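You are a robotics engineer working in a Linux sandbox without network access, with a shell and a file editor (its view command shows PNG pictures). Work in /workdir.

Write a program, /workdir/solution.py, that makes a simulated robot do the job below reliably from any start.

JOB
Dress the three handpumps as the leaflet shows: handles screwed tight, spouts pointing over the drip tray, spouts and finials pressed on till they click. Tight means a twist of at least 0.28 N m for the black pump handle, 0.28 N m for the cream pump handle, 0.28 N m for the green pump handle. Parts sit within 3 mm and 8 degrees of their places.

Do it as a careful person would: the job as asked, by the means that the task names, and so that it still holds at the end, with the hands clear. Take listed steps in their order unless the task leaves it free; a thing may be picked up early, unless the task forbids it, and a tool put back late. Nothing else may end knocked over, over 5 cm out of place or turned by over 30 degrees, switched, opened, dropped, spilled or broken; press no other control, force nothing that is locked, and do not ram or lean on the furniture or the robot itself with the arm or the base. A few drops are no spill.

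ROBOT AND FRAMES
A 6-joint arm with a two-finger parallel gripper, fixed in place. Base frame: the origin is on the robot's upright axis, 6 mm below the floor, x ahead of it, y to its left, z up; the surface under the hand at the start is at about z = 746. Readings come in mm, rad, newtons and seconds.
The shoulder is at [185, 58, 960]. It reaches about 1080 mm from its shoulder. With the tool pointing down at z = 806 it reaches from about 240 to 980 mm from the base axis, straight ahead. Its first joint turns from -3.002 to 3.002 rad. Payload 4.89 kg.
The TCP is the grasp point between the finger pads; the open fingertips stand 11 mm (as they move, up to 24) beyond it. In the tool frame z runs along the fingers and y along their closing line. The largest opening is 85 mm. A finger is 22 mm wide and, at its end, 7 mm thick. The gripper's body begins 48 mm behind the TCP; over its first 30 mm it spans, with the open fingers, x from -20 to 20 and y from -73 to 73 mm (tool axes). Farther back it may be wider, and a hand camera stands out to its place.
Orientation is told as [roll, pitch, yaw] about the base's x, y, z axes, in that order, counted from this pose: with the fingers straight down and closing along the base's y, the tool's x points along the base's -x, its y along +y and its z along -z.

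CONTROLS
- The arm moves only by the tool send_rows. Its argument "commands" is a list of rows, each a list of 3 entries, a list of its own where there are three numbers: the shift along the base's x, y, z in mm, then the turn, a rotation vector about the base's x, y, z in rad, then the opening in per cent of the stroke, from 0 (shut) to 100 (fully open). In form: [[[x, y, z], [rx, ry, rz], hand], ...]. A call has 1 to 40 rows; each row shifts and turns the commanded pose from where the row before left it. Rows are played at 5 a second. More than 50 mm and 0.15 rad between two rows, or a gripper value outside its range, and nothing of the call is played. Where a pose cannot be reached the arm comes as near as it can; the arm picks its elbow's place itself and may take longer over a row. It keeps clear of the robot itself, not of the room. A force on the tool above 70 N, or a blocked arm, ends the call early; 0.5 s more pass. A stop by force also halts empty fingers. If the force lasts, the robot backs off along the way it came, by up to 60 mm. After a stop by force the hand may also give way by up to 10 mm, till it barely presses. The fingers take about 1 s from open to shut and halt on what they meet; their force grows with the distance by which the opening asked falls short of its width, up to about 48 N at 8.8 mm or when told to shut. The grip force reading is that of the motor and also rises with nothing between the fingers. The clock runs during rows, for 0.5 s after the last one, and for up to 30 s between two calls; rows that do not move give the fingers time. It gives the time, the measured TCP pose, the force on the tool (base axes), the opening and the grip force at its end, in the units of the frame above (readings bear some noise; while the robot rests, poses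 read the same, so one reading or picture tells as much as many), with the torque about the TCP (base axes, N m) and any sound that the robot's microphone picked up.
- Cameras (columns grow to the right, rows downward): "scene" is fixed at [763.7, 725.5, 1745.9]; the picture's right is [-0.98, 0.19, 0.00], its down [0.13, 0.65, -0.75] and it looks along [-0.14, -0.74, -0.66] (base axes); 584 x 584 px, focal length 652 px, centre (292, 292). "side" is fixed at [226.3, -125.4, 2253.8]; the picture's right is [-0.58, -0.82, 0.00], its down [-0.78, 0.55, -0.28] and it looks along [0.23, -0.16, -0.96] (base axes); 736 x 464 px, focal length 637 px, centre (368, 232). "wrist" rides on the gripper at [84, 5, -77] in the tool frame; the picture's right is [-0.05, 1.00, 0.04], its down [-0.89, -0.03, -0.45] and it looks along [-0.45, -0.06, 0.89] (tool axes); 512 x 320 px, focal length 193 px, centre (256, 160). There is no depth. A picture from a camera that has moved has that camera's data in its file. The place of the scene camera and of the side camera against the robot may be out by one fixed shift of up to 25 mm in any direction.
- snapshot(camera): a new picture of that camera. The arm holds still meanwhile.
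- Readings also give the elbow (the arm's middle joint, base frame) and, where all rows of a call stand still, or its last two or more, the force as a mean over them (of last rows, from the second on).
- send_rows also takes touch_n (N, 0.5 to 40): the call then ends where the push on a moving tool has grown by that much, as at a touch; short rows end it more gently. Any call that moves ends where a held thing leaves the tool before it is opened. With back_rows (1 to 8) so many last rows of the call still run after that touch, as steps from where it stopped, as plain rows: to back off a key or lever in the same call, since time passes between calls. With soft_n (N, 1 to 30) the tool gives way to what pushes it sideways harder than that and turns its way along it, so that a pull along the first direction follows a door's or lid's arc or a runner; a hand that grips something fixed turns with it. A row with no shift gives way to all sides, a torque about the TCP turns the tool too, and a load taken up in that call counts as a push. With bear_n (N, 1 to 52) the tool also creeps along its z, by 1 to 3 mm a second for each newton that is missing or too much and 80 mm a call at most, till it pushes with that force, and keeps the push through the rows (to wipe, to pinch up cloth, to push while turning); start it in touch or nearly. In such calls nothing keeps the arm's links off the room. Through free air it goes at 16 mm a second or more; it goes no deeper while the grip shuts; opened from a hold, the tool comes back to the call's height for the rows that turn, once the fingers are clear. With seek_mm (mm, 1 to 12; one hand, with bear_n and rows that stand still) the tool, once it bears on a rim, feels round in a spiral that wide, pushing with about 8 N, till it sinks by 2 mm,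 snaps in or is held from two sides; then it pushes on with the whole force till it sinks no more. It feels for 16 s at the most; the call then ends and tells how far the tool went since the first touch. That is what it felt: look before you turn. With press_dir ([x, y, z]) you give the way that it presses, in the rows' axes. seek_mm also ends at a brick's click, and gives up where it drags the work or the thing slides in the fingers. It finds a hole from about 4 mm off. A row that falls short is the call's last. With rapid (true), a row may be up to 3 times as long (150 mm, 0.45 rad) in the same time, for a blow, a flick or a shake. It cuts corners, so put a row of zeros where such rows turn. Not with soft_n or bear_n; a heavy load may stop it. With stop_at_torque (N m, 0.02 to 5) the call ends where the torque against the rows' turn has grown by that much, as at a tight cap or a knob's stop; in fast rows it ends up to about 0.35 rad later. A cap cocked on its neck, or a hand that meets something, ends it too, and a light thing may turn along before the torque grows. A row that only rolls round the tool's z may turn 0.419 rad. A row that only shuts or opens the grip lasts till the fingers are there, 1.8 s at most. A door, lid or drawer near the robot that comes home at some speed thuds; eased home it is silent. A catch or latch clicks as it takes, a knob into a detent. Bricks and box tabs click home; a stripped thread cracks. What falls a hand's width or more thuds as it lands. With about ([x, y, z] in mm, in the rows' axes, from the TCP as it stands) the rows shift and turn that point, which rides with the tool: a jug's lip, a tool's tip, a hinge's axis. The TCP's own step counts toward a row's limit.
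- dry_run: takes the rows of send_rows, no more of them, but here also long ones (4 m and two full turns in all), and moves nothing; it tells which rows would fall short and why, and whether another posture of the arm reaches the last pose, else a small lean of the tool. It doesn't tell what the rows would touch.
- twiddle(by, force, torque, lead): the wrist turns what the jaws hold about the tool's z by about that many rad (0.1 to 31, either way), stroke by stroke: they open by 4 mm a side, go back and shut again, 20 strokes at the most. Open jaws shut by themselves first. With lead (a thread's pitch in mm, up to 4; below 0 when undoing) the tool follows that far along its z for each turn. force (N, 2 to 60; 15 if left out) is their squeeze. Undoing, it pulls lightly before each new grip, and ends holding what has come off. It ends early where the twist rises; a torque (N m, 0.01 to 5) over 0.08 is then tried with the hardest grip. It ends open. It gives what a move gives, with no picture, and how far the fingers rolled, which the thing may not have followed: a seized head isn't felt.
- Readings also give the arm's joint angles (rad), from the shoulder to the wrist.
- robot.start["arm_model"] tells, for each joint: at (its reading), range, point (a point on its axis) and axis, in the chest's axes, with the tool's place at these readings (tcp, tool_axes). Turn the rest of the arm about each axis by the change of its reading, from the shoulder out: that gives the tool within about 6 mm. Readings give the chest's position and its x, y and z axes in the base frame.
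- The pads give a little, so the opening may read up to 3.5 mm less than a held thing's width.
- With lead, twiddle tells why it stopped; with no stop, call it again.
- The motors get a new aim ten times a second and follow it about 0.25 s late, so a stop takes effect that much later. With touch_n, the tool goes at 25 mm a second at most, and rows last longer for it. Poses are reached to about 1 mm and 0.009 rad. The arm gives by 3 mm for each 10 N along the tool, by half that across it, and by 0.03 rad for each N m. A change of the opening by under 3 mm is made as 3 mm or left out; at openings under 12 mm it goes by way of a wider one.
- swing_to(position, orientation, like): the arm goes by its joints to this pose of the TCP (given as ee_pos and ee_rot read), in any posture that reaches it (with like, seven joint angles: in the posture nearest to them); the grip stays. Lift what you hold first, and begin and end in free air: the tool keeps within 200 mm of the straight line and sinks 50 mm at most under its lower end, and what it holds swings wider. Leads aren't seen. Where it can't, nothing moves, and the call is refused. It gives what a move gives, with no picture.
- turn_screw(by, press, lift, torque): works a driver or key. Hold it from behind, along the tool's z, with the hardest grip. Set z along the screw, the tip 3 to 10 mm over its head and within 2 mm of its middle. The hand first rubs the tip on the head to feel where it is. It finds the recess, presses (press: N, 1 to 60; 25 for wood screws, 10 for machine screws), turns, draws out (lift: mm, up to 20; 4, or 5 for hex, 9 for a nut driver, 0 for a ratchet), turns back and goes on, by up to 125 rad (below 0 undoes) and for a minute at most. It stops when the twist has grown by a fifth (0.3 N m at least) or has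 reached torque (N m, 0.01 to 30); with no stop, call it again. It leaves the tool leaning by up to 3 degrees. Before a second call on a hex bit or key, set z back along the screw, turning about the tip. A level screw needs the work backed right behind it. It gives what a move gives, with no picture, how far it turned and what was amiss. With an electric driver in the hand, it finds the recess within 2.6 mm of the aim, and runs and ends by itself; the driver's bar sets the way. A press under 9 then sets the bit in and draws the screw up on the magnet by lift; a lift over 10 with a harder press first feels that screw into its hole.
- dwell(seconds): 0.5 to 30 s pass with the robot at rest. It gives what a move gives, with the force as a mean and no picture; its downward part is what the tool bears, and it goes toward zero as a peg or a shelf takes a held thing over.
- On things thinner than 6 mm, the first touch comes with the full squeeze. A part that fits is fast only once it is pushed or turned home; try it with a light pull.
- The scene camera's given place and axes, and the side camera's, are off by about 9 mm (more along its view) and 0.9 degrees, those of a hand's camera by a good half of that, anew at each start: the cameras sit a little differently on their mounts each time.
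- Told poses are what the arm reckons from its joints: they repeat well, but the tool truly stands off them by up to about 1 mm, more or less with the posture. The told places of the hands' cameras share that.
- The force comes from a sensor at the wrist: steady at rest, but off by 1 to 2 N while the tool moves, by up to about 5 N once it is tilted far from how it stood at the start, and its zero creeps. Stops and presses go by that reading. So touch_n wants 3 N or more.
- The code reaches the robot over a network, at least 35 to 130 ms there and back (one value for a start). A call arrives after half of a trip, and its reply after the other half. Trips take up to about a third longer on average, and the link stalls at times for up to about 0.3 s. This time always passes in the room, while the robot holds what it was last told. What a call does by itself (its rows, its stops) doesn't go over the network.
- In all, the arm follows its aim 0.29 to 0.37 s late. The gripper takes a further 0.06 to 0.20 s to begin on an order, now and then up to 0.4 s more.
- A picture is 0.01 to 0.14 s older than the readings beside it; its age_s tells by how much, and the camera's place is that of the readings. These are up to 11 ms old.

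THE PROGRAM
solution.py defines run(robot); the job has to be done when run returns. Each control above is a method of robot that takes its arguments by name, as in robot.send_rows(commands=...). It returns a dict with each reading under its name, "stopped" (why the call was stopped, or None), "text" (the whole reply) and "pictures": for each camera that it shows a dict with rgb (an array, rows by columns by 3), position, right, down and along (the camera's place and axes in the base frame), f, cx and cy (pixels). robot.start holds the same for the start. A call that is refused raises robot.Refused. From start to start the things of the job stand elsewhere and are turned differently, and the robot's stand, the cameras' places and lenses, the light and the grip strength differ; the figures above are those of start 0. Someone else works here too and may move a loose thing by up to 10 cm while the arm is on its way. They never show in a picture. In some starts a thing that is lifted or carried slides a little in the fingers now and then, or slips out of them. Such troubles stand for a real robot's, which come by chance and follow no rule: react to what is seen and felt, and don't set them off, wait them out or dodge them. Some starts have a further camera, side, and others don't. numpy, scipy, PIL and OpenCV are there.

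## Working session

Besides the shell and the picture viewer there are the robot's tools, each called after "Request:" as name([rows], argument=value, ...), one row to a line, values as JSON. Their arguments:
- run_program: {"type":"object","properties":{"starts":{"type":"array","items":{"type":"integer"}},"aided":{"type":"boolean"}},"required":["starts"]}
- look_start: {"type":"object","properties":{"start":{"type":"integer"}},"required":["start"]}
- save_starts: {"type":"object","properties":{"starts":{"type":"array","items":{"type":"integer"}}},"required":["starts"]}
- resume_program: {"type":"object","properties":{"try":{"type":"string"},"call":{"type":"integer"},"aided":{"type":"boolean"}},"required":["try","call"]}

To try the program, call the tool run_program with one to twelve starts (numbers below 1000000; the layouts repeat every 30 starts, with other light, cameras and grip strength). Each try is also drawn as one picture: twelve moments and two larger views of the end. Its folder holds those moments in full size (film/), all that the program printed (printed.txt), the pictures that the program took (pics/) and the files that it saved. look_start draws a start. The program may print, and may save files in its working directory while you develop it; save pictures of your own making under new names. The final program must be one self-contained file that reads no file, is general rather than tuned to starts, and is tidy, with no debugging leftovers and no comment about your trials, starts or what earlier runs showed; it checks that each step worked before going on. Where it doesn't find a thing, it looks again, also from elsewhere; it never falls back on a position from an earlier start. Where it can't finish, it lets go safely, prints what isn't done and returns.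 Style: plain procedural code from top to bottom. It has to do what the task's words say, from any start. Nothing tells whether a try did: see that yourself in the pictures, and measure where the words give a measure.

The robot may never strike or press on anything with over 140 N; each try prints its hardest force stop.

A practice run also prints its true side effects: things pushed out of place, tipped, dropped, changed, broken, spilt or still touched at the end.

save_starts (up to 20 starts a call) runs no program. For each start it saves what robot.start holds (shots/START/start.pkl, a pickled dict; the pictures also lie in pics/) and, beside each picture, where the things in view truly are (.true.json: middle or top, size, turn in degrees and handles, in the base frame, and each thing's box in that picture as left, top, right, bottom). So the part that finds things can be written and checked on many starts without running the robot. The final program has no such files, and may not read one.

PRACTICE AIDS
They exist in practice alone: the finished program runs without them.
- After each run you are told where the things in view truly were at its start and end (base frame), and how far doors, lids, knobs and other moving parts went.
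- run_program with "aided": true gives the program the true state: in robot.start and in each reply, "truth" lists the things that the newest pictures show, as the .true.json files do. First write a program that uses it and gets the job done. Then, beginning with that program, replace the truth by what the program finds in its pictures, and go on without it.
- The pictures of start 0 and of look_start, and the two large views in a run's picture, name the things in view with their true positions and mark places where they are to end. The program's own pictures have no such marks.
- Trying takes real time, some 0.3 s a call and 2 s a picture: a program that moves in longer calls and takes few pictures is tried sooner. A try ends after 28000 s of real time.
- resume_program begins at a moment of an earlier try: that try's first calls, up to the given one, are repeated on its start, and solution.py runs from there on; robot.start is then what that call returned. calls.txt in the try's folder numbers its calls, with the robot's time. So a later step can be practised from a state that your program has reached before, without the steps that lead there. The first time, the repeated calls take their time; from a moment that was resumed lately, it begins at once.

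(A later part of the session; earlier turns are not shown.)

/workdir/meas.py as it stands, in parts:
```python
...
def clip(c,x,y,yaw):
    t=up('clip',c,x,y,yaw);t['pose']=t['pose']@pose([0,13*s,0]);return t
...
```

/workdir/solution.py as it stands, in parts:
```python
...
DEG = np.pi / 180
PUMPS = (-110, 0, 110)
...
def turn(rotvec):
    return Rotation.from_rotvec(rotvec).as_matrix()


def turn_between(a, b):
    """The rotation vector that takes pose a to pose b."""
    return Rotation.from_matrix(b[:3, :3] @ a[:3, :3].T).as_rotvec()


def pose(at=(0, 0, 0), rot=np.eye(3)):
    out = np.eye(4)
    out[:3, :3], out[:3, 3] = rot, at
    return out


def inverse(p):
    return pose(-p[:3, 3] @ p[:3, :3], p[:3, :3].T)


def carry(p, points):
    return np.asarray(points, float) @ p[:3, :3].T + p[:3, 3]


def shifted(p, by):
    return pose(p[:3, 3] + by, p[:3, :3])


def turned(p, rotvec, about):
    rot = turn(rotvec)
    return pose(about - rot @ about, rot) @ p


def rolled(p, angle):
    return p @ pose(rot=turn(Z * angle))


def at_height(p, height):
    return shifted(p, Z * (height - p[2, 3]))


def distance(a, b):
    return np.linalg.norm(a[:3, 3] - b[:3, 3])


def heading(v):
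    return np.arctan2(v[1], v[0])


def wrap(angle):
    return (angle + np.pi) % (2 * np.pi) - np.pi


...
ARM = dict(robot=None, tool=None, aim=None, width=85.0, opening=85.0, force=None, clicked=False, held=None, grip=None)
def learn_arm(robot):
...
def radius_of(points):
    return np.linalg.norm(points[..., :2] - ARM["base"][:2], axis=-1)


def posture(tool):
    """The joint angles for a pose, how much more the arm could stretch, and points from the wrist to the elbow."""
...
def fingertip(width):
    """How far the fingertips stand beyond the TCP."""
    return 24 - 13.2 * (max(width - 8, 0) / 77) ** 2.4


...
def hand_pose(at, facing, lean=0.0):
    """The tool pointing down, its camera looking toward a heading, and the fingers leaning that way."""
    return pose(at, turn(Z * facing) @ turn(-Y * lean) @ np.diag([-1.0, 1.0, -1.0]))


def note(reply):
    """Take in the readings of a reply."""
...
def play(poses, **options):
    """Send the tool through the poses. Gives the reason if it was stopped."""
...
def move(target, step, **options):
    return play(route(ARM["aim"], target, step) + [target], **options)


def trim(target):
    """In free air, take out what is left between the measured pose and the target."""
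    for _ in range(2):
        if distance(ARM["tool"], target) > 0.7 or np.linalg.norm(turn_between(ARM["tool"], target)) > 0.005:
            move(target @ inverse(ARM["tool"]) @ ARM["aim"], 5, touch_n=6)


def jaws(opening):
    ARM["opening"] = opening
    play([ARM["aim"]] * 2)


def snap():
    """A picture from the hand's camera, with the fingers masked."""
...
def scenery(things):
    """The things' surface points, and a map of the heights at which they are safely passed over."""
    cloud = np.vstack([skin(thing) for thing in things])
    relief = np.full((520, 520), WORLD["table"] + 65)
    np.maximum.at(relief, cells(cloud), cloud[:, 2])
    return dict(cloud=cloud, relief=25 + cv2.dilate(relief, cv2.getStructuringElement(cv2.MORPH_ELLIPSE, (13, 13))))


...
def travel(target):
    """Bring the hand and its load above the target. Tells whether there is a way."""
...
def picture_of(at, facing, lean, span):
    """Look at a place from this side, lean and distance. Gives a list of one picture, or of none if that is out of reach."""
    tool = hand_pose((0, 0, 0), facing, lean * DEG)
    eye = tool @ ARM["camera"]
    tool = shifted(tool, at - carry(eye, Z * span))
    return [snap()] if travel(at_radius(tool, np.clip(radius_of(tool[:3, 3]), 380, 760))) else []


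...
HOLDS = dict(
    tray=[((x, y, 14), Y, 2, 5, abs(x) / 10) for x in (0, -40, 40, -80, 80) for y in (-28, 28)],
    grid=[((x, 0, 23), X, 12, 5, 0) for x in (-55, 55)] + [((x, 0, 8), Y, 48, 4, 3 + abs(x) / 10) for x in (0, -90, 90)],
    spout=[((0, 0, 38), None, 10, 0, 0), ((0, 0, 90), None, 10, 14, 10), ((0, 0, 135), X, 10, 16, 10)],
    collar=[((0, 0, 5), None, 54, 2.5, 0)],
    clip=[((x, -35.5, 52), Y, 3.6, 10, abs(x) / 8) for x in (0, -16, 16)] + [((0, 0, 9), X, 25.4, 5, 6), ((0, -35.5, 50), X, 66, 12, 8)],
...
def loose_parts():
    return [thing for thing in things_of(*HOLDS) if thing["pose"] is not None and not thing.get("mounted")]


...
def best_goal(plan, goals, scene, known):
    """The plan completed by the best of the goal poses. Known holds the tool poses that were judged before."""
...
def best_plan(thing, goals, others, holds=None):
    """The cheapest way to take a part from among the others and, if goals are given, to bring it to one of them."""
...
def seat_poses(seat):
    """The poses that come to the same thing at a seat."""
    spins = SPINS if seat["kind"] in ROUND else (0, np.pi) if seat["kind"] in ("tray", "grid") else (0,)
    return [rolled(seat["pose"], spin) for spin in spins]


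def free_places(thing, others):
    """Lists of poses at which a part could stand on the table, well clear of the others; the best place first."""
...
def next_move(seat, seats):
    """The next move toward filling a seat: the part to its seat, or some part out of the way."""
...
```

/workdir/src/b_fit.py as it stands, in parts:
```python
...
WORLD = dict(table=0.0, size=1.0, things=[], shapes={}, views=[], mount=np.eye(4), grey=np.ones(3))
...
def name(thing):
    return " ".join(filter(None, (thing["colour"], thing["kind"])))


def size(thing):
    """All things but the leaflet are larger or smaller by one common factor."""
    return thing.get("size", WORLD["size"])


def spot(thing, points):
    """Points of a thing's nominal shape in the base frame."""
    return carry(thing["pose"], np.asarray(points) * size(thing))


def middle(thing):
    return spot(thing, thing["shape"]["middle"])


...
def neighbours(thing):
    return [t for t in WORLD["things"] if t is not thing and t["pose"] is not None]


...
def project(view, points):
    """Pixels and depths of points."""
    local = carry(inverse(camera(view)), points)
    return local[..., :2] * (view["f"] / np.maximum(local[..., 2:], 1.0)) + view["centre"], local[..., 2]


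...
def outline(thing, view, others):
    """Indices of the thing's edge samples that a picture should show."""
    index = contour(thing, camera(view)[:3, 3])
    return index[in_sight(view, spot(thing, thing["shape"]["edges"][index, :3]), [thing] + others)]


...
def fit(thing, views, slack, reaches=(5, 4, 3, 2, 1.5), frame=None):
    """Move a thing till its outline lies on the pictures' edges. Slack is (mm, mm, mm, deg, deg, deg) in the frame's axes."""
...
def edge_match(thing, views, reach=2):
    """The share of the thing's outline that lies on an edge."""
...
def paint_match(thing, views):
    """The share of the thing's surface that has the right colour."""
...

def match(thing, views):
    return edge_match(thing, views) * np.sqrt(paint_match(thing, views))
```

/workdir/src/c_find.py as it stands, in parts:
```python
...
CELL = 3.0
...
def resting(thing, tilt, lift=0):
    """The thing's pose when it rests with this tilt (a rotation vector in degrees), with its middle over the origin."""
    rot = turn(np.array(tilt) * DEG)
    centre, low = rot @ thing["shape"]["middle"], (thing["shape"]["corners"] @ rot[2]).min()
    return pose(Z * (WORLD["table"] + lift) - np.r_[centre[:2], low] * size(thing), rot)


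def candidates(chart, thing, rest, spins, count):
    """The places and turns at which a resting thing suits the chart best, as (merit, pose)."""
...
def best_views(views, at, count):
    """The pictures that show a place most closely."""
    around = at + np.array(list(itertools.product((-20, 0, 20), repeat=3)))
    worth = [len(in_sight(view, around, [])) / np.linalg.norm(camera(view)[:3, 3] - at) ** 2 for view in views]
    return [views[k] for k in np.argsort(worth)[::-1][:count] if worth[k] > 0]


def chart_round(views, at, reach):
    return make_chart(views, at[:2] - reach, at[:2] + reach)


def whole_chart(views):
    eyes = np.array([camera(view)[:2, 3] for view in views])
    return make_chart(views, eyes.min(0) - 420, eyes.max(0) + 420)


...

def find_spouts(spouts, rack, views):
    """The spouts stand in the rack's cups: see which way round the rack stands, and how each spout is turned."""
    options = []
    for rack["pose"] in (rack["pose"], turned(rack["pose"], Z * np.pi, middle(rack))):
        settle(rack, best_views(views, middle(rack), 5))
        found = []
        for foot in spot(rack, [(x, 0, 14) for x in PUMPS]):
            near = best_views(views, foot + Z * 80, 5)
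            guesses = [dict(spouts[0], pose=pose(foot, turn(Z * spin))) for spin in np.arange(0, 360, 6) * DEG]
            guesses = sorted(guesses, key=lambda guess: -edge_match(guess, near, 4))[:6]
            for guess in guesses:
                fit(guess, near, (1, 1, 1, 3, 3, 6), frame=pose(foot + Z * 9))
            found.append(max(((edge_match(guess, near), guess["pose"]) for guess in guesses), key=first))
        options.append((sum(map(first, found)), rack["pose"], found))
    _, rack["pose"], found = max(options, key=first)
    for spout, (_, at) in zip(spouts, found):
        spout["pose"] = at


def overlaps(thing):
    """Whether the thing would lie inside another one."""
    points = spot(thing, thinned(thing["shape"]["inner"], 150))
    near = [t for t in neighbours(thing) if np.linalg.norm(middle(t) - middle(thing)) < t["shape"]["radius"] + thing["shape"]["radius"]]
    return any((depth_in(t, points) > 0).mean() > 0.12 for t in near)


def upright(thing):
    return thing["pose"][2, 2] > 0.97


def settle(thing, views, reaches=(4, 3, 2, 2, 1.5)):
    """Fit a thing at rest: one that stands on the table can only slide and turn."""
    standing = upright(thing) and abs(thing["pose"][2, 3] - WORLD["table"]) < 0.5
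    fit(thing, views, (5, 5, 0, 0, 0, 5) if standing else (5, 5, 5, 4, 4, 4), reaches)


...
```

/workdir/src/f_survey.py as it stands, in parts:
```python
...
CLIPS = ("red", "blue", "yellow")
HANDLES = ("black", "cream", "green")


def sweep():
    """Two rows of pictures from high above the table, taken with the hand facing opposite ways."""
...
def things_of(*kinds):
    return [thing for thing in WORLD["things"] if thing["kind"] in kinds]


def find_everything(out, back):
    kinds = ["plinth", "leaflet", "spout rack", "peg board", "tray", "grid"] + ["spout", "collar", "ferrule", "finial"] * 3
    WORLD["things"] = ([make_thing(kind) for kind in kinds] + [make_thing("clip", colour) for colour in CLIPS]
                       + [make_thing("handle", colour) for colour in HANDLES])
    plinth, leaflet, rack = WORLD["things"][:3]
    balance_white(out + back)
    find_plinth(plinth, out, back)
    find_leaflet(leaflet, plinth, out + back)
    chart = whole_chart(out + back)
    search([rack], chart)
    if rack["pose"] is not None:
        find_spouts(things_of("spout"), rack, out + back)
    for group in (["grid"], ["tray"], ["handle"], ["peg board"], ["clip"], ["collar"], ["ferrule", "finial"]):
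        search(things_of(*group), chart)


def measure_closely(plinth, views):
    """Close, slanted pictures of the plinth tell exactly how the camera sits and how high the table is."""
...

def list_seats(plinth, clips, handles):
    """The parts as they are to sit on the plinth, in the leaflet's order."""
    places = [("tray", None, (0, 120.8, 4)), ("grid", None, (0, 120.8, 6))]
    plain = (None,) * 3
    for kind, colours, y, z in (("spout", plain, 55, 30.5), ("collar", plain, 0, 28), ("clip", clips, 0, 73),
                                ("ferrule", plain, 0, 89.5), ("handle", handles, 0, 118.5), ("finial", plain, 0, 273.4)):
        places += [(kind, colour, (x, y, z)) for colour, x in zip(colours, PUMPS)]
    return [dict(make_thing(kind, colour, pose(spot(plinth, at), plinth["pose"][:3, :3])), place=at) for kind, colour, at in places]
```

```bash
cd /workdir; cat > src/h_work.py <<'E'


# ---------------------------------------------------------------- taking and putting

# How high over its seat a part first meets it, and how high it rests once it has gone in.
ENTRIES = dict(tray=(10, 0), grid=(20, 0), spout=(17.5, 1.5), collar=(45, 0), clip=(60, 0), ferrule=(43.5, 0),
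               handle=(14.5, 6), finial=(9.6, 1.4))


def require(condition, trouble):
    if not condition:
        raise RuntimeError(trouble)


def lower(target):
    """Go to a pose nearby, watching for anything in the way."""
    require(not move(target, 5, touch_n=6), "the hand met something on its way down")
    trim(target)


def check_on(thing):
    """Look whether a part still lies where it was, and fit its place to the new picture."""
    view, before = snap(), thing["pose"]
    fit(thing, [view], (3, 3, 0, 0.3, 0.3, 3) if thing["kind"] == "spout" else (3, 3, 0, 0, 0, 3), (8, 6, 4, 3, 2, 2))
    if match(thing, [view], 3) < 0.3:
        thing["pose"] = before
        raise RuntimeError(f"the {name(thing)} is not where it was")


def grasp(plan):
    thing = plan["thing"]
    ARM["opening"] = plan["opening"]
    require(travel(plan["tool"]), f"there is no way to the {name(thing)}")
    for _ in range(2):
        check_on(thing)
        tool = thing["pose"] @ inverse(plan["grip"])
        require(distance(tool, plan["tool"]) < 6, f"the {name(thing)} has shifted")
        lower(tool)
    jaws(0)
    if abs(ARM["width"] + 1 - plan["width"]) > 4.5:
        jaws(plan["opening"])
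        raise RuntimeError(f"the fingers did not close on the {name(thing)}")
    grip = inverse(ARM["tool"]) @ thing["pose"]
    grip = shifted(grip, -Y * carry(grip, np.array(plan["hold"][0]) * size(thing)))
    ARM.update(held=thing, grip=grip, clicked=False)
    thing.update(pose=ARM["tool"] @ grip, gripped=ARM["width"])


def lift(thing):
    if thing["kind"] == "spout" and upright(thing):
        move(turned(ARM["aim"], np.cross(thing["pose"][:3, 2], Z), spot(thing, 9 * Z)), 5)
    move(shifted(ARM["aim"], 30 * Z), 5)


def look_in_hand(thing):
    """See how the held part sits in the fingers now; it may have slid or swung between the pads."""
    view, pads = snap(), ARM["tool"] @ pose(15 * Z)
    x, y, z, centre = pads[:3].T
    slides = [0 * Z] + [7 * way for way in (x, -x, z, y * y[2] - Z)]
    guesses = [dict(thing, pose=shifted(turned(thing["pose"], y * swing * DEG, centre), slide)) for swing in (0, -9, 9) for slide in slides]
    thing["pose"] = None
    for guess in guesses:
        fit(guess, [view], (0.6, 0.3, 0.3, 0.3, 0.6, 0.3), (6, 5, 4, 3, 2, 2), pads)
    scores = [edge_match(guess, [view], 3) for guess in guesses]
    thing["pose"] = guesses[np.argmax(scores) if max(scores) > scores[0] + 0.06 else 0]["pose"]
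    ARM["grip"] = inverse(ARM["tool"]) @ thing["pose"]
    return view


def gone_in(thing, goal):
    entry, rest = ENTRIES[thing["kind"]]
    return (thing["pose"][2, 3] - goal[2, 3]) / size(thing) < rest + min((entry - rest) / 2, 7)


def insert(thing, goal):
    """Bring the held part over its seat and let it down by feel."""
    plinth, entry = things_of("plinth")[0], ENTRIES[thing["kind"]][0] * size(thing)
    for _ in range(3):
        lower(shifted(goal, Z * (entry + 10)) @ inverse(ARM["grip"]))
        view, before = look_in_hand(thing), plinth["pose"]
        fit(plinth, [view], (0.3, 0.3, 0, 0, 0, 0), (3, 2, 2))
        seen, plinth["pose"] = plinth["pose"] @ inverse(before) @ goal, before
        move(shifted(seen, Z * (entry + 5)) @ inverse(ARM["grip"]), 3, touch_n=4) or trim(shifted(seen, Z * (entry + 5)) @ inverse(ARM["grip"]))
        for reach in (3, 5, 0):
            move(shifted(ARM["aim"], Z * (goal[2, 3] - thing["pose"][2, 3] - 5)), 2.5, touch_n=4)
            if gone_in(thing, goal):
                return
            if reach:
                play([ARM["aim"]] * 5, bear_n=8, seek_mm=reach, press_dir=[0, 0, -1])
        move(shifted(ARM["aim"], Z * (goal[2, 3] + entry + 10 - thing["pose"][2, 3])), 5)
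    raise RuntimeError(f"the {name(thing)} did not go into its seat")


def press():
    """Push straight down, harder and harder, till something clicks; then ease off."""
    begin = ARM["tool"]
    for _ in range(14):
        if ARM["clicked"] or ARM["force"][2] > 58 or distance(begin, ARM["tool"]) > 7:
            break
        move(shifted(ARM["aim"], -Z * min((63 - ARM["force"][2]) / 3.3, 5)), 2.5)
    move(ARM["tool"], 5)
    return ARM["clicked"]


def let_go(opening):
    ARM["held"] = None
    jaws(opening)
    move(shifted(ARM["aim"], 40 * Z), 10)


def put(plan, goals):
    """Carry the held part to the plan's goal, or to another of the goals if it has slid too far for that, and leave it there."""
    thing = plan["thing"]
    for _ in range(3):
        require(travel(plan["goal"] @ inverse(ARM["grip"])), f"there is no way for the {name(thing)}")
        look_in_hand(thing)
        if distance(inverse(plan["grip"]), inverse(ARM["grip"])) < 3 and np.linalg.norm(turn_between(plan["grip"], ARM["grip"])) < 3 * DEG:
            break
        plan = best_goal(dict(plan, grip=ARM["grip"]), goals, scenery(neighbours(thing)), {})
        require(plan["cost"] < np.inf, f"the {name(thing)} has slid too far in the fingers")
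    if "seat" in plan:
        insert(thing, plan["goal"])
        if thing["kind"] == "finial" or plan["hold"] is HOLDS["spout"][0]:
            press()
        thing["clicked"] = ARM["clicked"]
    else:
        lower(shifted(plan["goal"], 8 * Z) @ inverse(ARM["grip"]))
        move(shifted(ARM["aim"], -16 * Z), 2.5, touch_n=4)
        thing["pose"] = at_height(thing["pose"], plan["goal"][2, 3])
    let_go(plan["release"])
    check_on(thing)


# ---------------------------------------------------------------- fastening

def hand_over(thing, height, roll):
    """Lower the upright hand over a part on a pump till the TCP is at this height on it, with the last joint at this angle."""
    tool = hand_pose(thing["pose"][:3, 3] + Z * height, 0)
    tool = rolled(tool, roll - posture(tool)[0][5])
    require(travel(tool), f"there is no way to the {name(thing)}")
    lower(tool)
    return tool


def screw_tight(handle):
    """Spin a handle down its thread in long strokes from above, then tighten it by the twist that the wrist feels."""
    width = 38 * size(handle)
    ARM["opening"] = width + 20
    begin = hand_over(handle, 116 * size(handle) + fingertip(width), -2.7)
    for _ in range(9):
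        jaws(0)
        require(abs(ARM["width"] - width) < 6, f"the fingers did not close on the {name(handle)}")
        stopped = play([rolled(ARM["aim"], 0.15 * k) for k in range(1, 37)], bear_n=6, stop_at_torque=0.35)
        if stopped:
            stopped = note(ARM["robot"].twiddle(by=3, force=40, torque=0.45))["stopped"]
        jaws(width + 20)
        if "rose to the torque" in str(stopped):
            return let_go(width + 20)
        back = -2.7 - posture(ARM["aim"])[0][5]
        play([rolled(ARM["aim"], back * k / 15) for k in range(1, 16)], rapid=True)
        move(begin, 5)
        trim(begin)
    raise RuntimeError(f"the {name(handle)} did not get tight")


def press_home(thing):
    """Press a spout by its nut, or a finial with the shut fingertips."""
    if thing["kind"] == "spout":
        plan = best_plan(thing, None, neighbours(thing), HOLDS["spout"][:1])
        require(plan["cost"] < np.inf, "the hand does not get at the spout's nut")
        grasp(plan)
    else:
        ARM.update(opening=0, clicked=False)
        plan = dict(opening=0)
        hand_over(thing, 29 * size(thing) + fingertip(0) + 8, 0)
        move(shifted(ARM["aim"], -16 * Z), 2.5, touch_n=4)
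    thing["clicked"] = press()
    let_go(plan["opening"])
    require(thing["clicked"], f"the {name(thing)} did not click")


def seated(thing, seat):
    """Whether a part sits in a seat, though perhaps not yet fastened."""
    off = min(np.linalg.norm(turn_between(thing["pose"], goal)) for goal in seat_poses(seat))
    return (thing["shape"] is seat["shape"] and np.linalg.norm((thing["pose"] - seat["pose"])[:2, 3]) < 5
            and gone_in(thing, seat["pose"]) and off < (12 if thing["kind"] in ROUND else 6) * DEG)


# ---------------------------------------------------------------- the job

def recover(thing, seats):
    """After a trouble, set down what is still held, then see where things are."""
    if ARM["held"] is not None:
        held = dict(thing=thing, grip=ARM["grip"], width=ARM["width"], cost=0)
        for goals in free_places(thing, neighbours(thing) + seats):
            plan = best_goal(held, goals, scenery(neighbours(thing)), {})
            if plan["cost"] < np.inf:
                return put(plan, goals)
        raise RuntimeError(f"there is no place to set the {name(thing)} down")
    look_again(thing, seats)


def fill(seat, seats):
    """Get a part into a seat and fasten it. Tells whether that was done."""
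    thing = doubt = None
    for _ in range(16):
        try:
            if doubt is not None:
                recover(doubt, seats)
            doubt = None
            thing = next((part for part in loose_parts() if seated(part, seat)), None)
            if thing is None:
                plan = next_move(seat, seats)
                if plan is None:
                    return False
                thing = plan["thing"]
                grasp(plan)
                lift(thing)
                put(plan, seat_poses(seat) if "seat" in plan else [plan["goal"]])
                continue
            if thing["kind"] == "handle":
                screw_tight(thing)
            elif thing["kind"] in ("spout", "finial") and not thing.get("clicked"):
                press_home(thing)
            thing.update(pose=seat["pose"], mounted=True)
            return True
        except RuntimeError as trouble:
            print(f"Trouble with the {name(seat)}: {trouble}.")
            doubt = thing
    return False


def run(robot):
    learn_arm(robot)
    WORLD["table"] = 742.0
    out, back = sweep()
    find_everything(out, back)
    plinth = things_of("plinth")[0]
    measure_closely(plinth, out + back)
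    seats = list_seats(plinth, CLIPS, HANDLES)
    for seat in seats:
        if not fill(seat, seats):
            print("Not done:", name(seat))
            break
    move(at_height(ARM["aim"], WORLD["table"] + 380), 30)
E
python3 - <<'E'
s=open('/workdir/src/c_find.py').read()
a=s.index('def find_spouts');b=s.index('def overlaps')
s=s[:a]+'''def standing_spout(spout, foot, views):
    """How a spout is turned that stands in a hole at this place, as (merit, pose)."""
    near = best_views(views, foot + Z * 80, 5)
    guesses = [dict(spout, pose=pose(foot, turn(Z * spin))) for spin in np.arange(0, 360, 6) * DEG]
    guesses = sorted(guesses, key=lambda guess: -edge_match(guess, near, 4))[:6]
    for guess in guesses:
        fit(guess, near, (1, 1, 1, 3, 3, 6), frame=pose(foot + Z * 9))
    return max(((edge_match(guess, near), guess["pose"]) for guess in guesses), key=first)


def cups(rack):
    return spot(rack, [(x, 0, 14) for x in PUMPS])


def find_spouts(spouts, rack, views):
    """The spouts stand in the rack's cups: see which way round the rack stands, and how each spout is turned."""
    options = []
    for at in (rack["pose"], turned(rack["pose"], Z * np.pi, middle(rack))):
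        rack["pose"] = at
        settle(rack, best_views(views, middle(rack), 5))
        found = [standing_spout(spouts[0], foot, views) for foot in cups(rack)]
        options.append((sum(map(first, found)), rack["pose"], found))
    _, rack["pose"], found = max(options, key=first)
    for spout, (merit, at) in zip(spouts, found):
        spout.update(pose=at if merit > 0.35 else None, score=merit)


'''+s[b:]
a=s.index('RESTS = ')
s=s[:a]+'''# The tilts in which things can rest; the first one is the usual one.
TILTS = dict(handle=[(87, 0, 0), (0, 0, 0)], ferrule=[(0, 0, 0), (90, 0, 0)], finial=[(0, 0, 0), (93, 0, 0)],
             collar=[(0, 0, 0), (180, 0, 0)], clip=[(0, 0, 0), (90, 0, 0), (-129, 0, 0)], spout=[(0, 90, 0), (0, -90, 0)])
ROUND = ("collar", "ferrule", "finial", "handle")


def rests_of(thing, tumbled):
    """The ways in which a thing may be resting: on the table or on other things; if it has tumbled, also on other faces."""
    tilts = TILTS.get(thing["kind"], [(0, 0, 0)])
    lifts = (0, 12, 25) if tumbled else (0, 12) if thing["kind"] == "handle" else (0,)
    return [resting(thing, tilt, lift) for tilt in (tilts if tumbled else tilts[:1]) for lift in lifts]


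def search(things, chart, least, tumbled=False, hints=()):
    """Give each of these things the best free place, among those that the chart offers and the hinted ones."""
    guesses = list(hints)
    for thing in {id(t["shape"]): t for t in things}.values():
        for rest in rests_of(thing, tumbled):
            step = 7 if thing["kind"] in ROUND and abs(rest[2, 2]) > 0.9 else min(6 / thing["shape"]["radius"], 0.3)
            places = candidates(chart, thing, rest, np.arange(0, 2 * np.pi, step), 60)
            free = (guess for guess in (dict(thing, pose=at) for merit, at in places if merit > 0.02) if not overlaps(guess))
            guesses += itertools.islice(free, len(things) + 4)
    for guess in guesses:
        views = best_views(chart["views"], middle(guess), 5)
        settle(guess, views)
        guess["score"] = match(guess, views)
    for guess in sorted(guesses, key=lambda guess: -guess["score"]):
        wanting = [t for t in things if t["pose"] is None and t["shape"] is guess["shape"]]
        if wanting and guess["score"] > least and not overlaps(guess):
            wanting[0].update(pose=guess["pose"], score=guess["score"])
'''
open('/workdir/src/c_find.py','w').write(s)
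s=open('/workdir/src/b_fit.py').read()
s=s.replace('''def match(thing, views):
    return edge_match(thing, views) *''','''def match(thing, views, reach=2):
    return edge_match(thing, views, reach) *''')
open('/workdir/src/b_fit.py','w').write(s)
s=open('/workdir/src/f_survey.py').read()
s=s.replace('search([rack], chart)','search([rack], chart, 0.25)').replace('search(things_of(*group), chart)','search(things_of(*group), chart, 0.3)')
s=s.replace('''def list_seats(''','''def review(views, chart, seats):
    """Check the loose things against fresh pictures, and search for those that are no longer where they were."""
    hints = []
    for thing in neighbours(None):
        inside = (middle(thing)[:2] - chart["low"]) / CELL
        if thing["kind"] not in ("plinth", "leaflet") and not thing.get("mounted") and (inside > 15).all() and (inside < np.array(chart["shape"]) - 15).all():
            near = best_views(views, middle(thing), 5)
            settle(thing, near)
            thing["score"] = match(thing, near)
            if thing["score"] < 0.5:
                hints.append(dict(thing))
                thing["pose"] = None
    missing = [thing for thing in WORLD["things"] if thing["pose"] is None]
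    for group in SEARCH_ORDER:
        things = [thing for thing in missing if thing["kind"] in group]
        rack = things_of("spout rack")[0]
        if things and "spout" in group and rack["pose"] is not None:
            feet = [*cups(rack)] + [seat["pose"][:3, 3] for seat in seats if seat["kind"] == "spout"]
            hints += [dict(things[0], pose=standing_spout(things[0], foot, views)[1]) for foot in feet]
        search(things, chart, 0.35, True, [dict(hint) for hint in hints + seats if any(hint["shape"] is thing["shape"] for thing in things)])


def look_again(thing, seats):
    """Look for a thing from several sides where it was last known, and if need be all over the table."""
    if thing["pose"] is not None:
        at = np.r_[middle(thing)[:2], WORLD["table"] + 20]
        thing["pose"], views = None, []
        for side, lean in ((-90, -10), (0, 0), (90, -10)):
            views += picture_of(at, heading(at - ARM["base"]) + side * DEG, lean, 340)
        if views:
            review(views, chart_round(views, at, 240), seats)
    if any(other["pose"] is None for other in WORLD["things"]):
        views = sum(sweep(), [])
        review(views, whole_chart(views), seats)


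def list_seats(''')
s=s.replace('''HANDLES = ("black", "cream", "green")
''','''HANDLES = ("black", "cream", "green")
SEARCH_ORDER = (["spout rack"], ["spout"], ["grid"], ["tray"], ["handle"], ["peg board"], ["clip"], ["collar"], ["ferrule", "finial"])
''').replace('''    for group in (["grid"], ["tray"], ["handle"], ["peg board"], ["clip"], ["collar"], ["ferrule", "finial"]):''','''    for group in SEARCH_ORDER[2:]:''')
open('/workdir/src/f_survey.py','w').write(s)
E
cat > dev.py <<'E'


# ======== development logging (not part of the final program)
import pickle,time,sys,os
np.set_printoptions(suppress=True,linewidth=200,precision=1)
DEV=dict(n=0,calls=0,truth=None,clock=0,shots=[],view=None,log=open('log.txt','w'),pic=0)
def log(*a): print('%4d %6.1f'%(DEV['calls'],DEV['clock']),*a,file=DEV['log'],flush=True)
_print=print
def print(*a,**k):
    _print(*a,**k)
    if 'file' not in k: log('PRINT',*a)
class Proxy:
    def __init__(s,r): s.r=r
    def __getattr__(s,k): return getattr(s.r,k)
    def snapshot(s,camera):
        q=s.r.snapshot(camera=camera);DEV['calls']+=1;DEV['truth']=q.get('truth')
        sh=dict(pic=q['pictures']['wrist'],tool=ARM['tool'],width=ARM['width'],truth=q.get('truth'))
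        if len(DEV['shots'])<18:
            DEV['shots'].append(sh);pickle.dump(DEV['shots'],open('survey.pkl','wb'))
        else: pickle.dump(dict(sh,state=state()),open('s%04d.pkl'%DEV['calls'],'wb'))
        return q
    def call(s,f,k):
        r=f(**k);DEV['calls']+=1;DEV['clock']=r['clock'];c=k.pop('commands',None)
        log('    .',(len(c),np.sum([a[0] for a in c],0)) if c else 'twiddle',k or '','p',r['ee_pos'],'F',r['ft_force'],'T',r['wrist_torque'],'w',r['grip_width'],(r['stopped'] or '')[:75],r.get('heard') or '',r.get('fingers rolled',''),'SHORT' if 'short' in r['text'] else '')
        return r
    def send_rows(s,**k): return s.call(s.r.send_rows,k)
    def twiddle(s,**k): return s.call(s.r.twiddle,k)
def state():
    return ({a:b for a,b in WORLD.items() if a not in('things','shapes','views')},[{a:b for a,b in t.items() if a not in('shape','before')} for t in WORLD['things']],[i for i,t in enumerate(WORLD['things']) if t is DEV.get('thing')])
def terr(t):
    c=[q for q in DEV['truth'] or [] if q['name'].split()[-1]==t['kind'] and (t['colour'] or '') in q['name']]
    if not c or t['pose'] is None: return ''
    q=min(c,key=lambda q:np.linalg.norm(middle(t)-q['centre']));e=q['centre']-middle(t)
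    return 'TRUE-est(tool) %s tilt %s/%.0f yaw %.0f'%(e@ARM['tool'][:3,:3],q.get('tilt'),np.arccos(min(1,t['pose'][2,2]))/DEG,wrap(q['yaw']*DEG-heading(t['pose'][:3,0]))/DEG) if np.linalg.norm(e)<40 else ''
def draw(view,things,tag):
    im=cv2.resize(view['rgb']*(.75+.25*view['free'][...,None]),None,fx=2,fy=2,interpolation=cv2.INTER_CUBIC).clip(0,255).astype(np.uint8)
    for t in things:
        if t['pose'] is None: continue
        i=outline(t,view,neighbours(t))
        for p in project(view,spot(t,t['shape']['edges'][i,:3]))[0] if len(i) else []: im[int(p[1]*2+.5):int(p[1]*2+2.5),int(p[0]*2+.5):int(p[0]*2+2.5)]=(0,255,255)
    cv2.imwrite('d%04d_%s.jpg'%(DEV['calls'],tag),im[...,::-1])
def wrapf(n,after=None,before=None):
    f=globals()[n]
    def g(*a,**k):
        b=before(*a,**k) if before else None;r=None
        try:
            r=f(*a,**k);return r
        finally:
            if after: after(r,b,*a,**k)
    globals()[n]=g
def keep(r,b): DEV['view']=r
wrapf('snap',keep)
def pre(t,*a,**k): DEV['thing']=t;return t['pose']
def fitted(tag):
    def f(r,b,t,*a,**k):
        if t['pose'] is None or b is None: return
        R=ARM['tool'][:3,:3];v=DEV['view']
        log(tag,name(t),'moved(tool)',(middle(t)-middle(dict(t,pose=b)))@R,turn_between(b,t['pose'])@R/DEG,'edge %.2f paint %.2f'%(edge_match(t,[v],3),paint_match(t,[v])),terr(t));draw(v,[t],tag+'_'+t['kind'])
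    return f
wrapf('check_on',fitted('check'),pre);wrapf('look_in_hand',fitted('inhand'),pre)
def leanof(t): return '%d%s'%(round(np.arccos(min(1,-t[2,2]))/DEG),'-' if t[2,0]>.05 else '')
wrapf('next_move',lambda p,b,*a:log('PLAN',p and '%s %s c%.0f %s/%s hold %s open %.0f/%.0f r %.0f cpu %.0f'%(name(p['thing']),'seat' if 'seat' in p else 'ASIDE',p['cost'],leanof(p['tool']),leanof(p['goal']@inverse(p['grip'])),p['hold'][0],p['opening'],p['release'],radius_of(p['tool'][:3,3]),time.process_time()-b)),lambda *a:time.process_time())
def relto(r,b,t,goal,*a): log('INSERTED',name(t),(t['pose']-goal)[:3,3]@ARM['tool'][:3,:3]*0+(t['pose']-goal)[:3,3],turn_between(goal,t['pose'])/DEG)
wrapf('insert',relto)
def reviewed(r,b,views,*a):
    log('REVIEW',[(name(t),None if t['pose'] is None else middle(t).round().tolist(),round(float(t.get('score',0)),2)) for t,p in zip(WORLD['things'],b) if p is None or t['pose'] is None or distance(p,t['pose'])>2])
    for i,v in enumerate(views[:3]): draw(v,WORLD['things'],'review%d'%i)
wrapf('review',reviewed,lambda *a:[t['pose'] for t in WORLD['things']])
def prefill(seat,seats):
    log('FILL',name(seat),seat['place']);pickle.dump(state(),open('fill%04d.pkl'%DEV['calls'],'wb'))
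wrapf('fill',None,prefill)
_run=run
def run(robot):
    pickle.dump(dict(robot.start),open('start.pkl','wb'))
    _run(Proxy(robot))
    P=things_of('plinth')[0];pickle.dump(state(),open('end.pkl','wb'))
    _print('plinth',P['pose'][:3,3],'yaw %.1f'%(heading(P['pose'][:3,0])/DEG),'s %.3f'%WORLD['size'])
E
cat > mk.sh <<'E'
cd /workdir; cat src/[a-w]_*.py dev.py > solution.py; python3 -c "import ast;ast.parse(open('solution.py').read())"
E
sh mk.sh; cat v/l1 v/l2
```

```text
16 18 30s dz 0.0 [] []
17 18 28s dz 0.3 [] []
18 18 29s dz 1.1 [] []
19 18 29s dz -0.2 [('black handle', 0.43), ('cream handle', 0.43)] []
20 18 28s dz 0.1 [] []
21 18 29s dz -0.1 [] []
22 18 29s dz 0.2 [] []
24 18 27s dz 0.7 [('spout rack', 0.43), ('peg board', 0.43)] []
```

Request:
run_program(starts=[0,25,26,27], aided=true)

```text
start 0: the program ran to its end; ended at 205 s after 98 calls; force stops 0; side effects: pull spout0 is still touched; picture: runs/018_start0/film.png
truly, at the start (base frame, mm): drip tray middle [467.0, -302.0, 756.0], turned 40.0 degrees; drip grid middle [458.0, -592.0, 760.0], turned -41.0 degrees; pillar collar middle [632.0, -89.0, 753.0], turned -122.0 degrees; red pump clip middle [231.0, -382.0, 781.0], turned 67.0 degrees; handle ferrule middle [662.0, 51.0, 759.0], turned 115.0 degrees; pillar collar middle [522.0, -86.0, 753.0], turned -132.0 degrees; blue pump clip middle [184.0, -548.0, 781.0], turned -93.0 degrees; handle ferrule middle [830.0, -344.0, 759.0], turned -92.0 degrees; pillar collar middle [1009.0, -313.0, 753.0], turned -149.0 degrees; yellow pump clip middle [338.0, -672.0, 781.0], turned 63.0 degrees; handle ferrule middle [756.0, -273.0, 759.0], turned -44.0 degrees; black pump handle middle [670.0, -136.0, 761.0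], turned 157.0 degrees; brass finial middle [315.0, -320.0, 760.0], turned -7.0 degrees; swan neck spout middle [165.0, -645.0, 840.0], turned -127.0 degrees; cream pump handle middle [670.0, 21.0, 761.0], turned -79.0 degrees; brass finial middle [805.0, -232.0, 760.0], turned 100.0 degrees
truly, at the end (base frame, mm): drip tray middle [625.0, -448.0, 762.0], turned -130.0 degrees; drip grid middle [628.0, -448.0, 770.0], turned 50.0 degrees; pillar collar middle [632.0, -89.0, 753.0], turned -122.0 degrees; red pump clip middle [231.0, -382.0, 781.0], turned 67.0 degrees; handle ferrule middle [662.0, 51.0, 759.0], turned 115.0 degrees; pillar collar middle [522.0, -86.0, 753.0], turned -132.0 degrees; blue pump clip middle [184.0, -548.0, 781.0], turned -93.0 degrees; handle ferrule middle [830.0, -344.0, 759.0], turned -92.0 degrees; pillar collar middle [1009.0, -313.0, 753.0], turned -149.0 degrees; yellow pump clip middle [338.0, -672.0, 781.0], turned 63.0 degrees; handle ferrule middle [756.0, -273.0, 759.0], turned -44.0 degrees; black pump handle middle [670.0, -136.0, 761.0], turned 157.0 degrees; brass finial middle [315.0, -320.0, 760.0], turned -7.0 degrees; swan neck spout middle [666.0, -344.0, 1144.0], turned -129.0 degrees; cream pump handle middle [670.0, 21.0, 761.0], turned -79.0 degrees; brass finial middle [805.0, -232.0, 760.0], turned 100.0 degrees
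Trouble with the spout: the spout has slid too far in the fingers.
Trouble with the spout: there is no place to set the spout down.
Trouble with the spout: there is no place to set the spout down.
Trouble with the spout: there is no place to set the spout down.
Trouble with the spout: there is no place to set the spout down.
Trouble with the spout: there is no place to set the spout down.
Trouble with the spout: there is no place to set the spout down.
Trouble with the spout: there is no place to set the spout down.
Trouble with the spout: there is no place to set the spout down.
Trouble with the spout: there is no place to set the spout down.
Trouble with the spout: there is no place to set the spout down.
Trouble with the spout: there is no place to set the spout down.
Trouble with the spout: there is no place to set the spout down.
Trouble with the spout: there is no place to set the spout down.
Trouble with the spout: there is no place to set the spout down.
Trouble with the spout: there is no place to set the spout down.
Not done: spout
plinth [ 536.7 -373.5  746.5] yaw -130.1 s 0.953

start 25: the program ran to its end; ended at 347 s after 178 calls; force stops 0; side effects: pull spout2 is still touched; picture: runs/018_start25/film.png
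truly, at the start (base frame, mm): drip tray middle [361.0, -677.0, 752.0], turned -42.0 degrees; drip grid middle [463.0, -396.0, 756.0], turned -129.0 degrees; pillar collar middle [629.0, -253.0, 749.0], turned -137.0 degrees; red pump clip middle [439.0, -872.0, 778.0], turned 72.0 degrees; handle ferrule middle [557.0, -123.0, 755.0], turned 57.0 degrees; pillar collar middle [406.0, -310.0, 749.0], turned -54.0 degrees; blue pump clip middle [349.0, -397.0, 778.0], turned 30.0 degrees; handle ferrule middle [754.0, -394.0, 755.0], turned -43.0 degrees; pillar collar middle [885.0, -352.0, 749.0], turned 13.0 degrees; yellow pump clip middle [188.0, -847.0, 778.0], turned 24.0 degrees; handle ferrule middle [669.0, -63.0, 755.0], turned -78.0 degrees; black pump handle middle [649.0, -217.0, 758.0], turned -125.0 degrees; brass finial middle [814.0, -28.0, 756.0], turned 56.0 degrees; swan neck spout middle [175.0, -656.0, 839.0], turned -135.0 degrees; cream pump handle middle [869.0, -475.0, 758.0], turned -140.0 degrees; brass finial middle [814.0, -312.0, 756.0], turned -65.0 degrees
truly, at the end (base frame, mm): drip tray middle [625.0, -564.0, 758.0], turned 45.0 degrees; drip grid middle [625.0, -564.0, 766.0], turned -135.0 degrees; pillar collar middle [629.0, -253.0, 749.0], turned -137.0 degrees; red pump clip middle [439.0, -872.0, 778.0], turned 72.0 degrees; handle ferrule middle [557.0, -123.0, 755.0], turned 57.0 degrees; pillar collar middle [406.0, -310.0, 749.0], turned -54.0 degrees; blue pump clip middle [349.0, -397.0, 778.0], turned 30.0 degrees; handle ferrule middle [754.0, -394.0, 755.0], turned -43.0 degrees; pillar collar middle [885.0, -352.0, 749.0], turned 13.0 degrees; yellow pump clip middle [188.0, -847.0, 778.0], turned 24.0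 degrees; handle ferrule middle [669.0, -63.0, 755.0], turned -78.0 degrees; black pump handle middle [649.0, -217.0, 758.0], turned -125.0 degrees; brass finial middle [814.0, -28.0, 756.0], turned 56.0 degrees; swan neck spout middle [677.0, -464.0, 855.0], turned -137.0 degrees; cream pump handle middle [869.0, -475.0, 758.0], turned -140.0 degrees; brass finial middle [814.0, -312.0, 756.0], turned -65.0 degrees
Trouble with the spout: the spout is not where it was.
Trouble with the spout: the hand met something on its way down.
Trouble with the spout: there is no place to set the spout down.
Trouble with the spout: there is no place to set the spout down.
Trouble with the spout: there is no place to set the spout down.
Trouble with the spout: there is no place to set the spout down.
Trouble with the spout: there is no place to set the spout down.
Trouble with the spout: there is no place to set the spout down.
Trouble with the spout: there is no place to set the spout down.
Trouble with the spout: there is no place to set the spout down.
Trouble with the spout: there is no place to set the spout down.
Trouble with the spout: there is no place to set the spout down.
Trouble with the spout: there is no place to set the spout down.
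Trouble with the spout: there is no place to set the spout down.
Trouble with the spout: there is no place to set the spout down.
Not done: spout
plinth [ 540.9 -479.2  740.5] yaw -135.1 s 0.982

start 26: the program ran to its end; ended at 418 s after 190 calls; force stops 0; side effects: pull spout0 is still touched; picture: runs/018_start26/film.png
truly, at the start (base frame, mm): drip tray middle [386.0, -320.0, 742.0], turned -103.0 degrees; drip grid middle [428.0, -599.0, 746.0], turned -25.0 degrees; pillar collar middle [512.0, -146.0, 739.0], turned -35.0 degrees; red pump clip middle [76.0, -610.0, 768.0], turned -26.0 degrees; handle ferrule middle [761.0, -414.0, 745.0], turned -19.0 degrees; pillar collar middle [678.0, -177.0, 739.0], turned -131.0 degrees; blue pump clip middle [189.0, -439.0, 768.0], turned 143.0 degrees; handle ferrule middle [827.0, -326.0, 745.0], turned 138.0 degrees; pillar collar middle [896.0, -24.0, 739.0], turned 103.0 degrees; yellow pump clip middle [307.0, -911.0, 768.0], turned -76.0 degrees; handle ferrule middle [979.0, -65.0, 745.0], turned 52.0 degrees; black pump handle middle [553.0, -214.0, 747.0], turned -88.0 degrees; brass finial middle [815.0, -205.0, 745.0], turned 175.0 degrees; swan neck spout middle [263.0, -607.0, 830.0], turned -143.0 degrees; cream pump handle middle [671.0, -191.0, 762.0], turned 23.0 degrees; brass finial middle [504.0, -69.0, 745.0], turned -137.0 degrees
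truly, at the end (base frame, mm): drip tray middle [610.0, -468.0, 748.0], turned 51.0 degrees; drip grid middle [609.0, -468.0, 756.0], turned -129.0 degrees; pillar collar middle [512.0, -146.0, 739.0], turned -35.0 degrees; red pump clip middle [76.0, -610.0, 768.0], turned -26.0 degrees; handle ferrule middle [762.0, -415.0, 745.0], turned -19.0 degrees; pillar collar middle [678.0, -177.0, 739.0], turned -131.0 degrees; blue pump clip middle [189.0, -439.0, 768.0], turned 143.0 degrees; handle ferrule middle [827.0, -326.0, 745.0], turned 138.0 degrees; pillar collar middle [896.0, -24.0, 739.0], turned 103.0 degrees; yellow pump clip middle [307.0, -911.0, 768.0], turned -76.0 degrees; handle ferrule middle [979.0, -65.0, 745.0], turned 52.0 degrees; black pump handle middle [553.0, -214.0, 747.0], turned -88.0 degrees; brass finial middle [815.0, -205.0, 745.0], turned 175.0 degrees; swan neck spout middle [648.0, -360.0, 1130.0], turned -129.0 degrees; cream pump handle middle [671.0, -191.0, 762.0], turned 23.0 degrees; brass finial middle [504.0, -69.0, 745.0], turned -137.0 degrees
Trouble with the tray: the tray is not where it was.
Trouble with the tray: the tray is not where it was.
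Trouble with the tray: the tray is not where it was.
Trouble with the tray: the tray is not where it was.
Trouble with the tray: the tray has shifted.
Trouble with the tray: the tray is not where it was.
Trouble with the tray: the tray is not where it was.
Trouble with the spout: the spout has slid too far in the fingers.
Trouble with the spout: there is no place to set the spout down.
Trouble with the spout: there is no place to set the spout down.
Trouble with the spout: there is no place to set the spout down.
Trouble with the spout: there is no place to set the spout down.
Trouble with the spout: there is no place to set the spout down.
Trouble with the spout: there is no place to set the spout down.
Trouble with the spout: there is no place to set the spout down.
Trouble with the spout: there is no place to set the spout down.
Trouble with the spout: there is no place to set the spout down.
Trouble with the spout: there is no place to set the spout down.
Trouble with the spout: there is no place to set the spout down.
Trouble with the spout: there is no place to set the spout down.
Trouble with the spout: there is no place to set the spout down.
Trouble with the spout: there is no place to set the spout down.
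Trouble with the spout: there is no place to set the spout down.
Not done: spout
plinth [ 516.  -392.5  730.9] yaw -129.4 s 0.995

start 27: the program ran to its end; ended at 269 s after 124 calls; force stops 0; side effects: pull spout1 is still touched; picture: runs/018_start27/film.png
truly, at the start (base frame, mm): drip tray middle [454.0, -358.0, 756.0], turned 14.0 degrees; drip grid middle [413.0, -654.0, 759.0], turned -46.0 degrees; pillar collar middle [566.0, -185.0, 753.0], turned 104.0 degrees; red pump clip middle [288.0, -671.0, 781.0], turned 139.0 degrees; handle ferrule middle [518.0, -446.0, 759.0], turned 162.0 degrees; pillar collar middle [721.0, -281.0, 753.0], turned -139.0 degrees; blue pump clip middle [230.0, -527.0, 781.0], turned -140.0 degrees; handle ferrule middle [831.0, -138.0, 759.0], turned -4.0 degrees; pillar collar middle [608.0, -255.0, 753.0], turned 133.0 degrees; yellow pump clip middle [365.0, -806.0, 781.0], turned 38.0 degrees; handle ferrule middle [893.0, -515.0, 759.0], turned 98.0 degrees; black pump handle middle [833.0, -269.0, 761.0], turned -140.0 degrees; brass finial middle [803.0, -394.0, 759.0], turned 121.0 degrees; swan neck spout middle [147.0, -704.0, 840.0], turned -155.0 degrees; cream pump handle middle [676.0, -160.0, 761.0], turned -164.0 degrees; brass finial middle [818.0, -490.0, 759.0], turned -159.0 degrees
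truly, at the end (base frame, mm): drip tray middle [644.0, -566.0, 761.0], turned 41.0 degrees; drip grid middle [643.0, -567.0, 769.0], turned 41.0 degrees; pillar collar middle [566.0, -185.0, 753.0], turned 104.0 degrees; red pump clip middle [288.0, -671.0, 781.0], turned 139.0 degrees; handle ferrule middle [518.0, -446.0, 759.0], turned 162.0 degrees; pillar collar middle [721.0, -281.0, 753.0], turned -139.0 degrees; blue pump clip middle [230.0, -527.0, 781.0], turned -140.0 degrees; handle ferrule middle [831.0, -138.0, 759.0], turned -4.0 degrees; pillar collar middle [608.0, -255.0, 753.0], turned 133.0 degrees; yellow pump clip middle [365.0, -806.0, 781.0], turned 38.0 degrees; handle ferrule middle [893.0, -515.0, 759.0], turned 98.0 degrees; black pump handle middle [833.0, -269.0, 761.0], turned -140.0 degrees; brass finial middle [803.0, -394.0, 759.0], turned 121.0 degrees; swan neck spout middle [702.0, -470.0, 856.0], turned -139.0 degrees; cream pump handle middle [676.0, -160.0, 761.0], turned -164.0 degrees; brass finial middle [818.0, -490.0, 759.0], turned -159.0 degrees
Trouble with the spout: the hand met something on its way down.
Trouble with the spout: there is no place to set the spout down.
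Trouble with the spout: there is no place to set the spout down.
Trouble with the spout: there is no place to set the spout down.
Trouble with the spout: there is no place to set the spout down.
Trouble with the spout: there is no place to set the spout down.
Trouble with the spout: there is no place to set the spout down.
Trouble with the spout: there is no place to set the spout down.
Trouble with the spout: there is no place to set the spout down.
Trouble with the spout: there is no place to set the spout down.
Trouble with the spout: there is no place to set the spout down.
Trouble with the spout: there is no place to set the spout down.
Trouble with the spout: there is no place to set the spout down.
Trouble with the spout: there is no place to set the spout down.
Trouble with the spout: there is no place to set the spout down.
Not done: spout
plinth [ 569.  -476.   745.1] yaw -139.4 s 0.960
```

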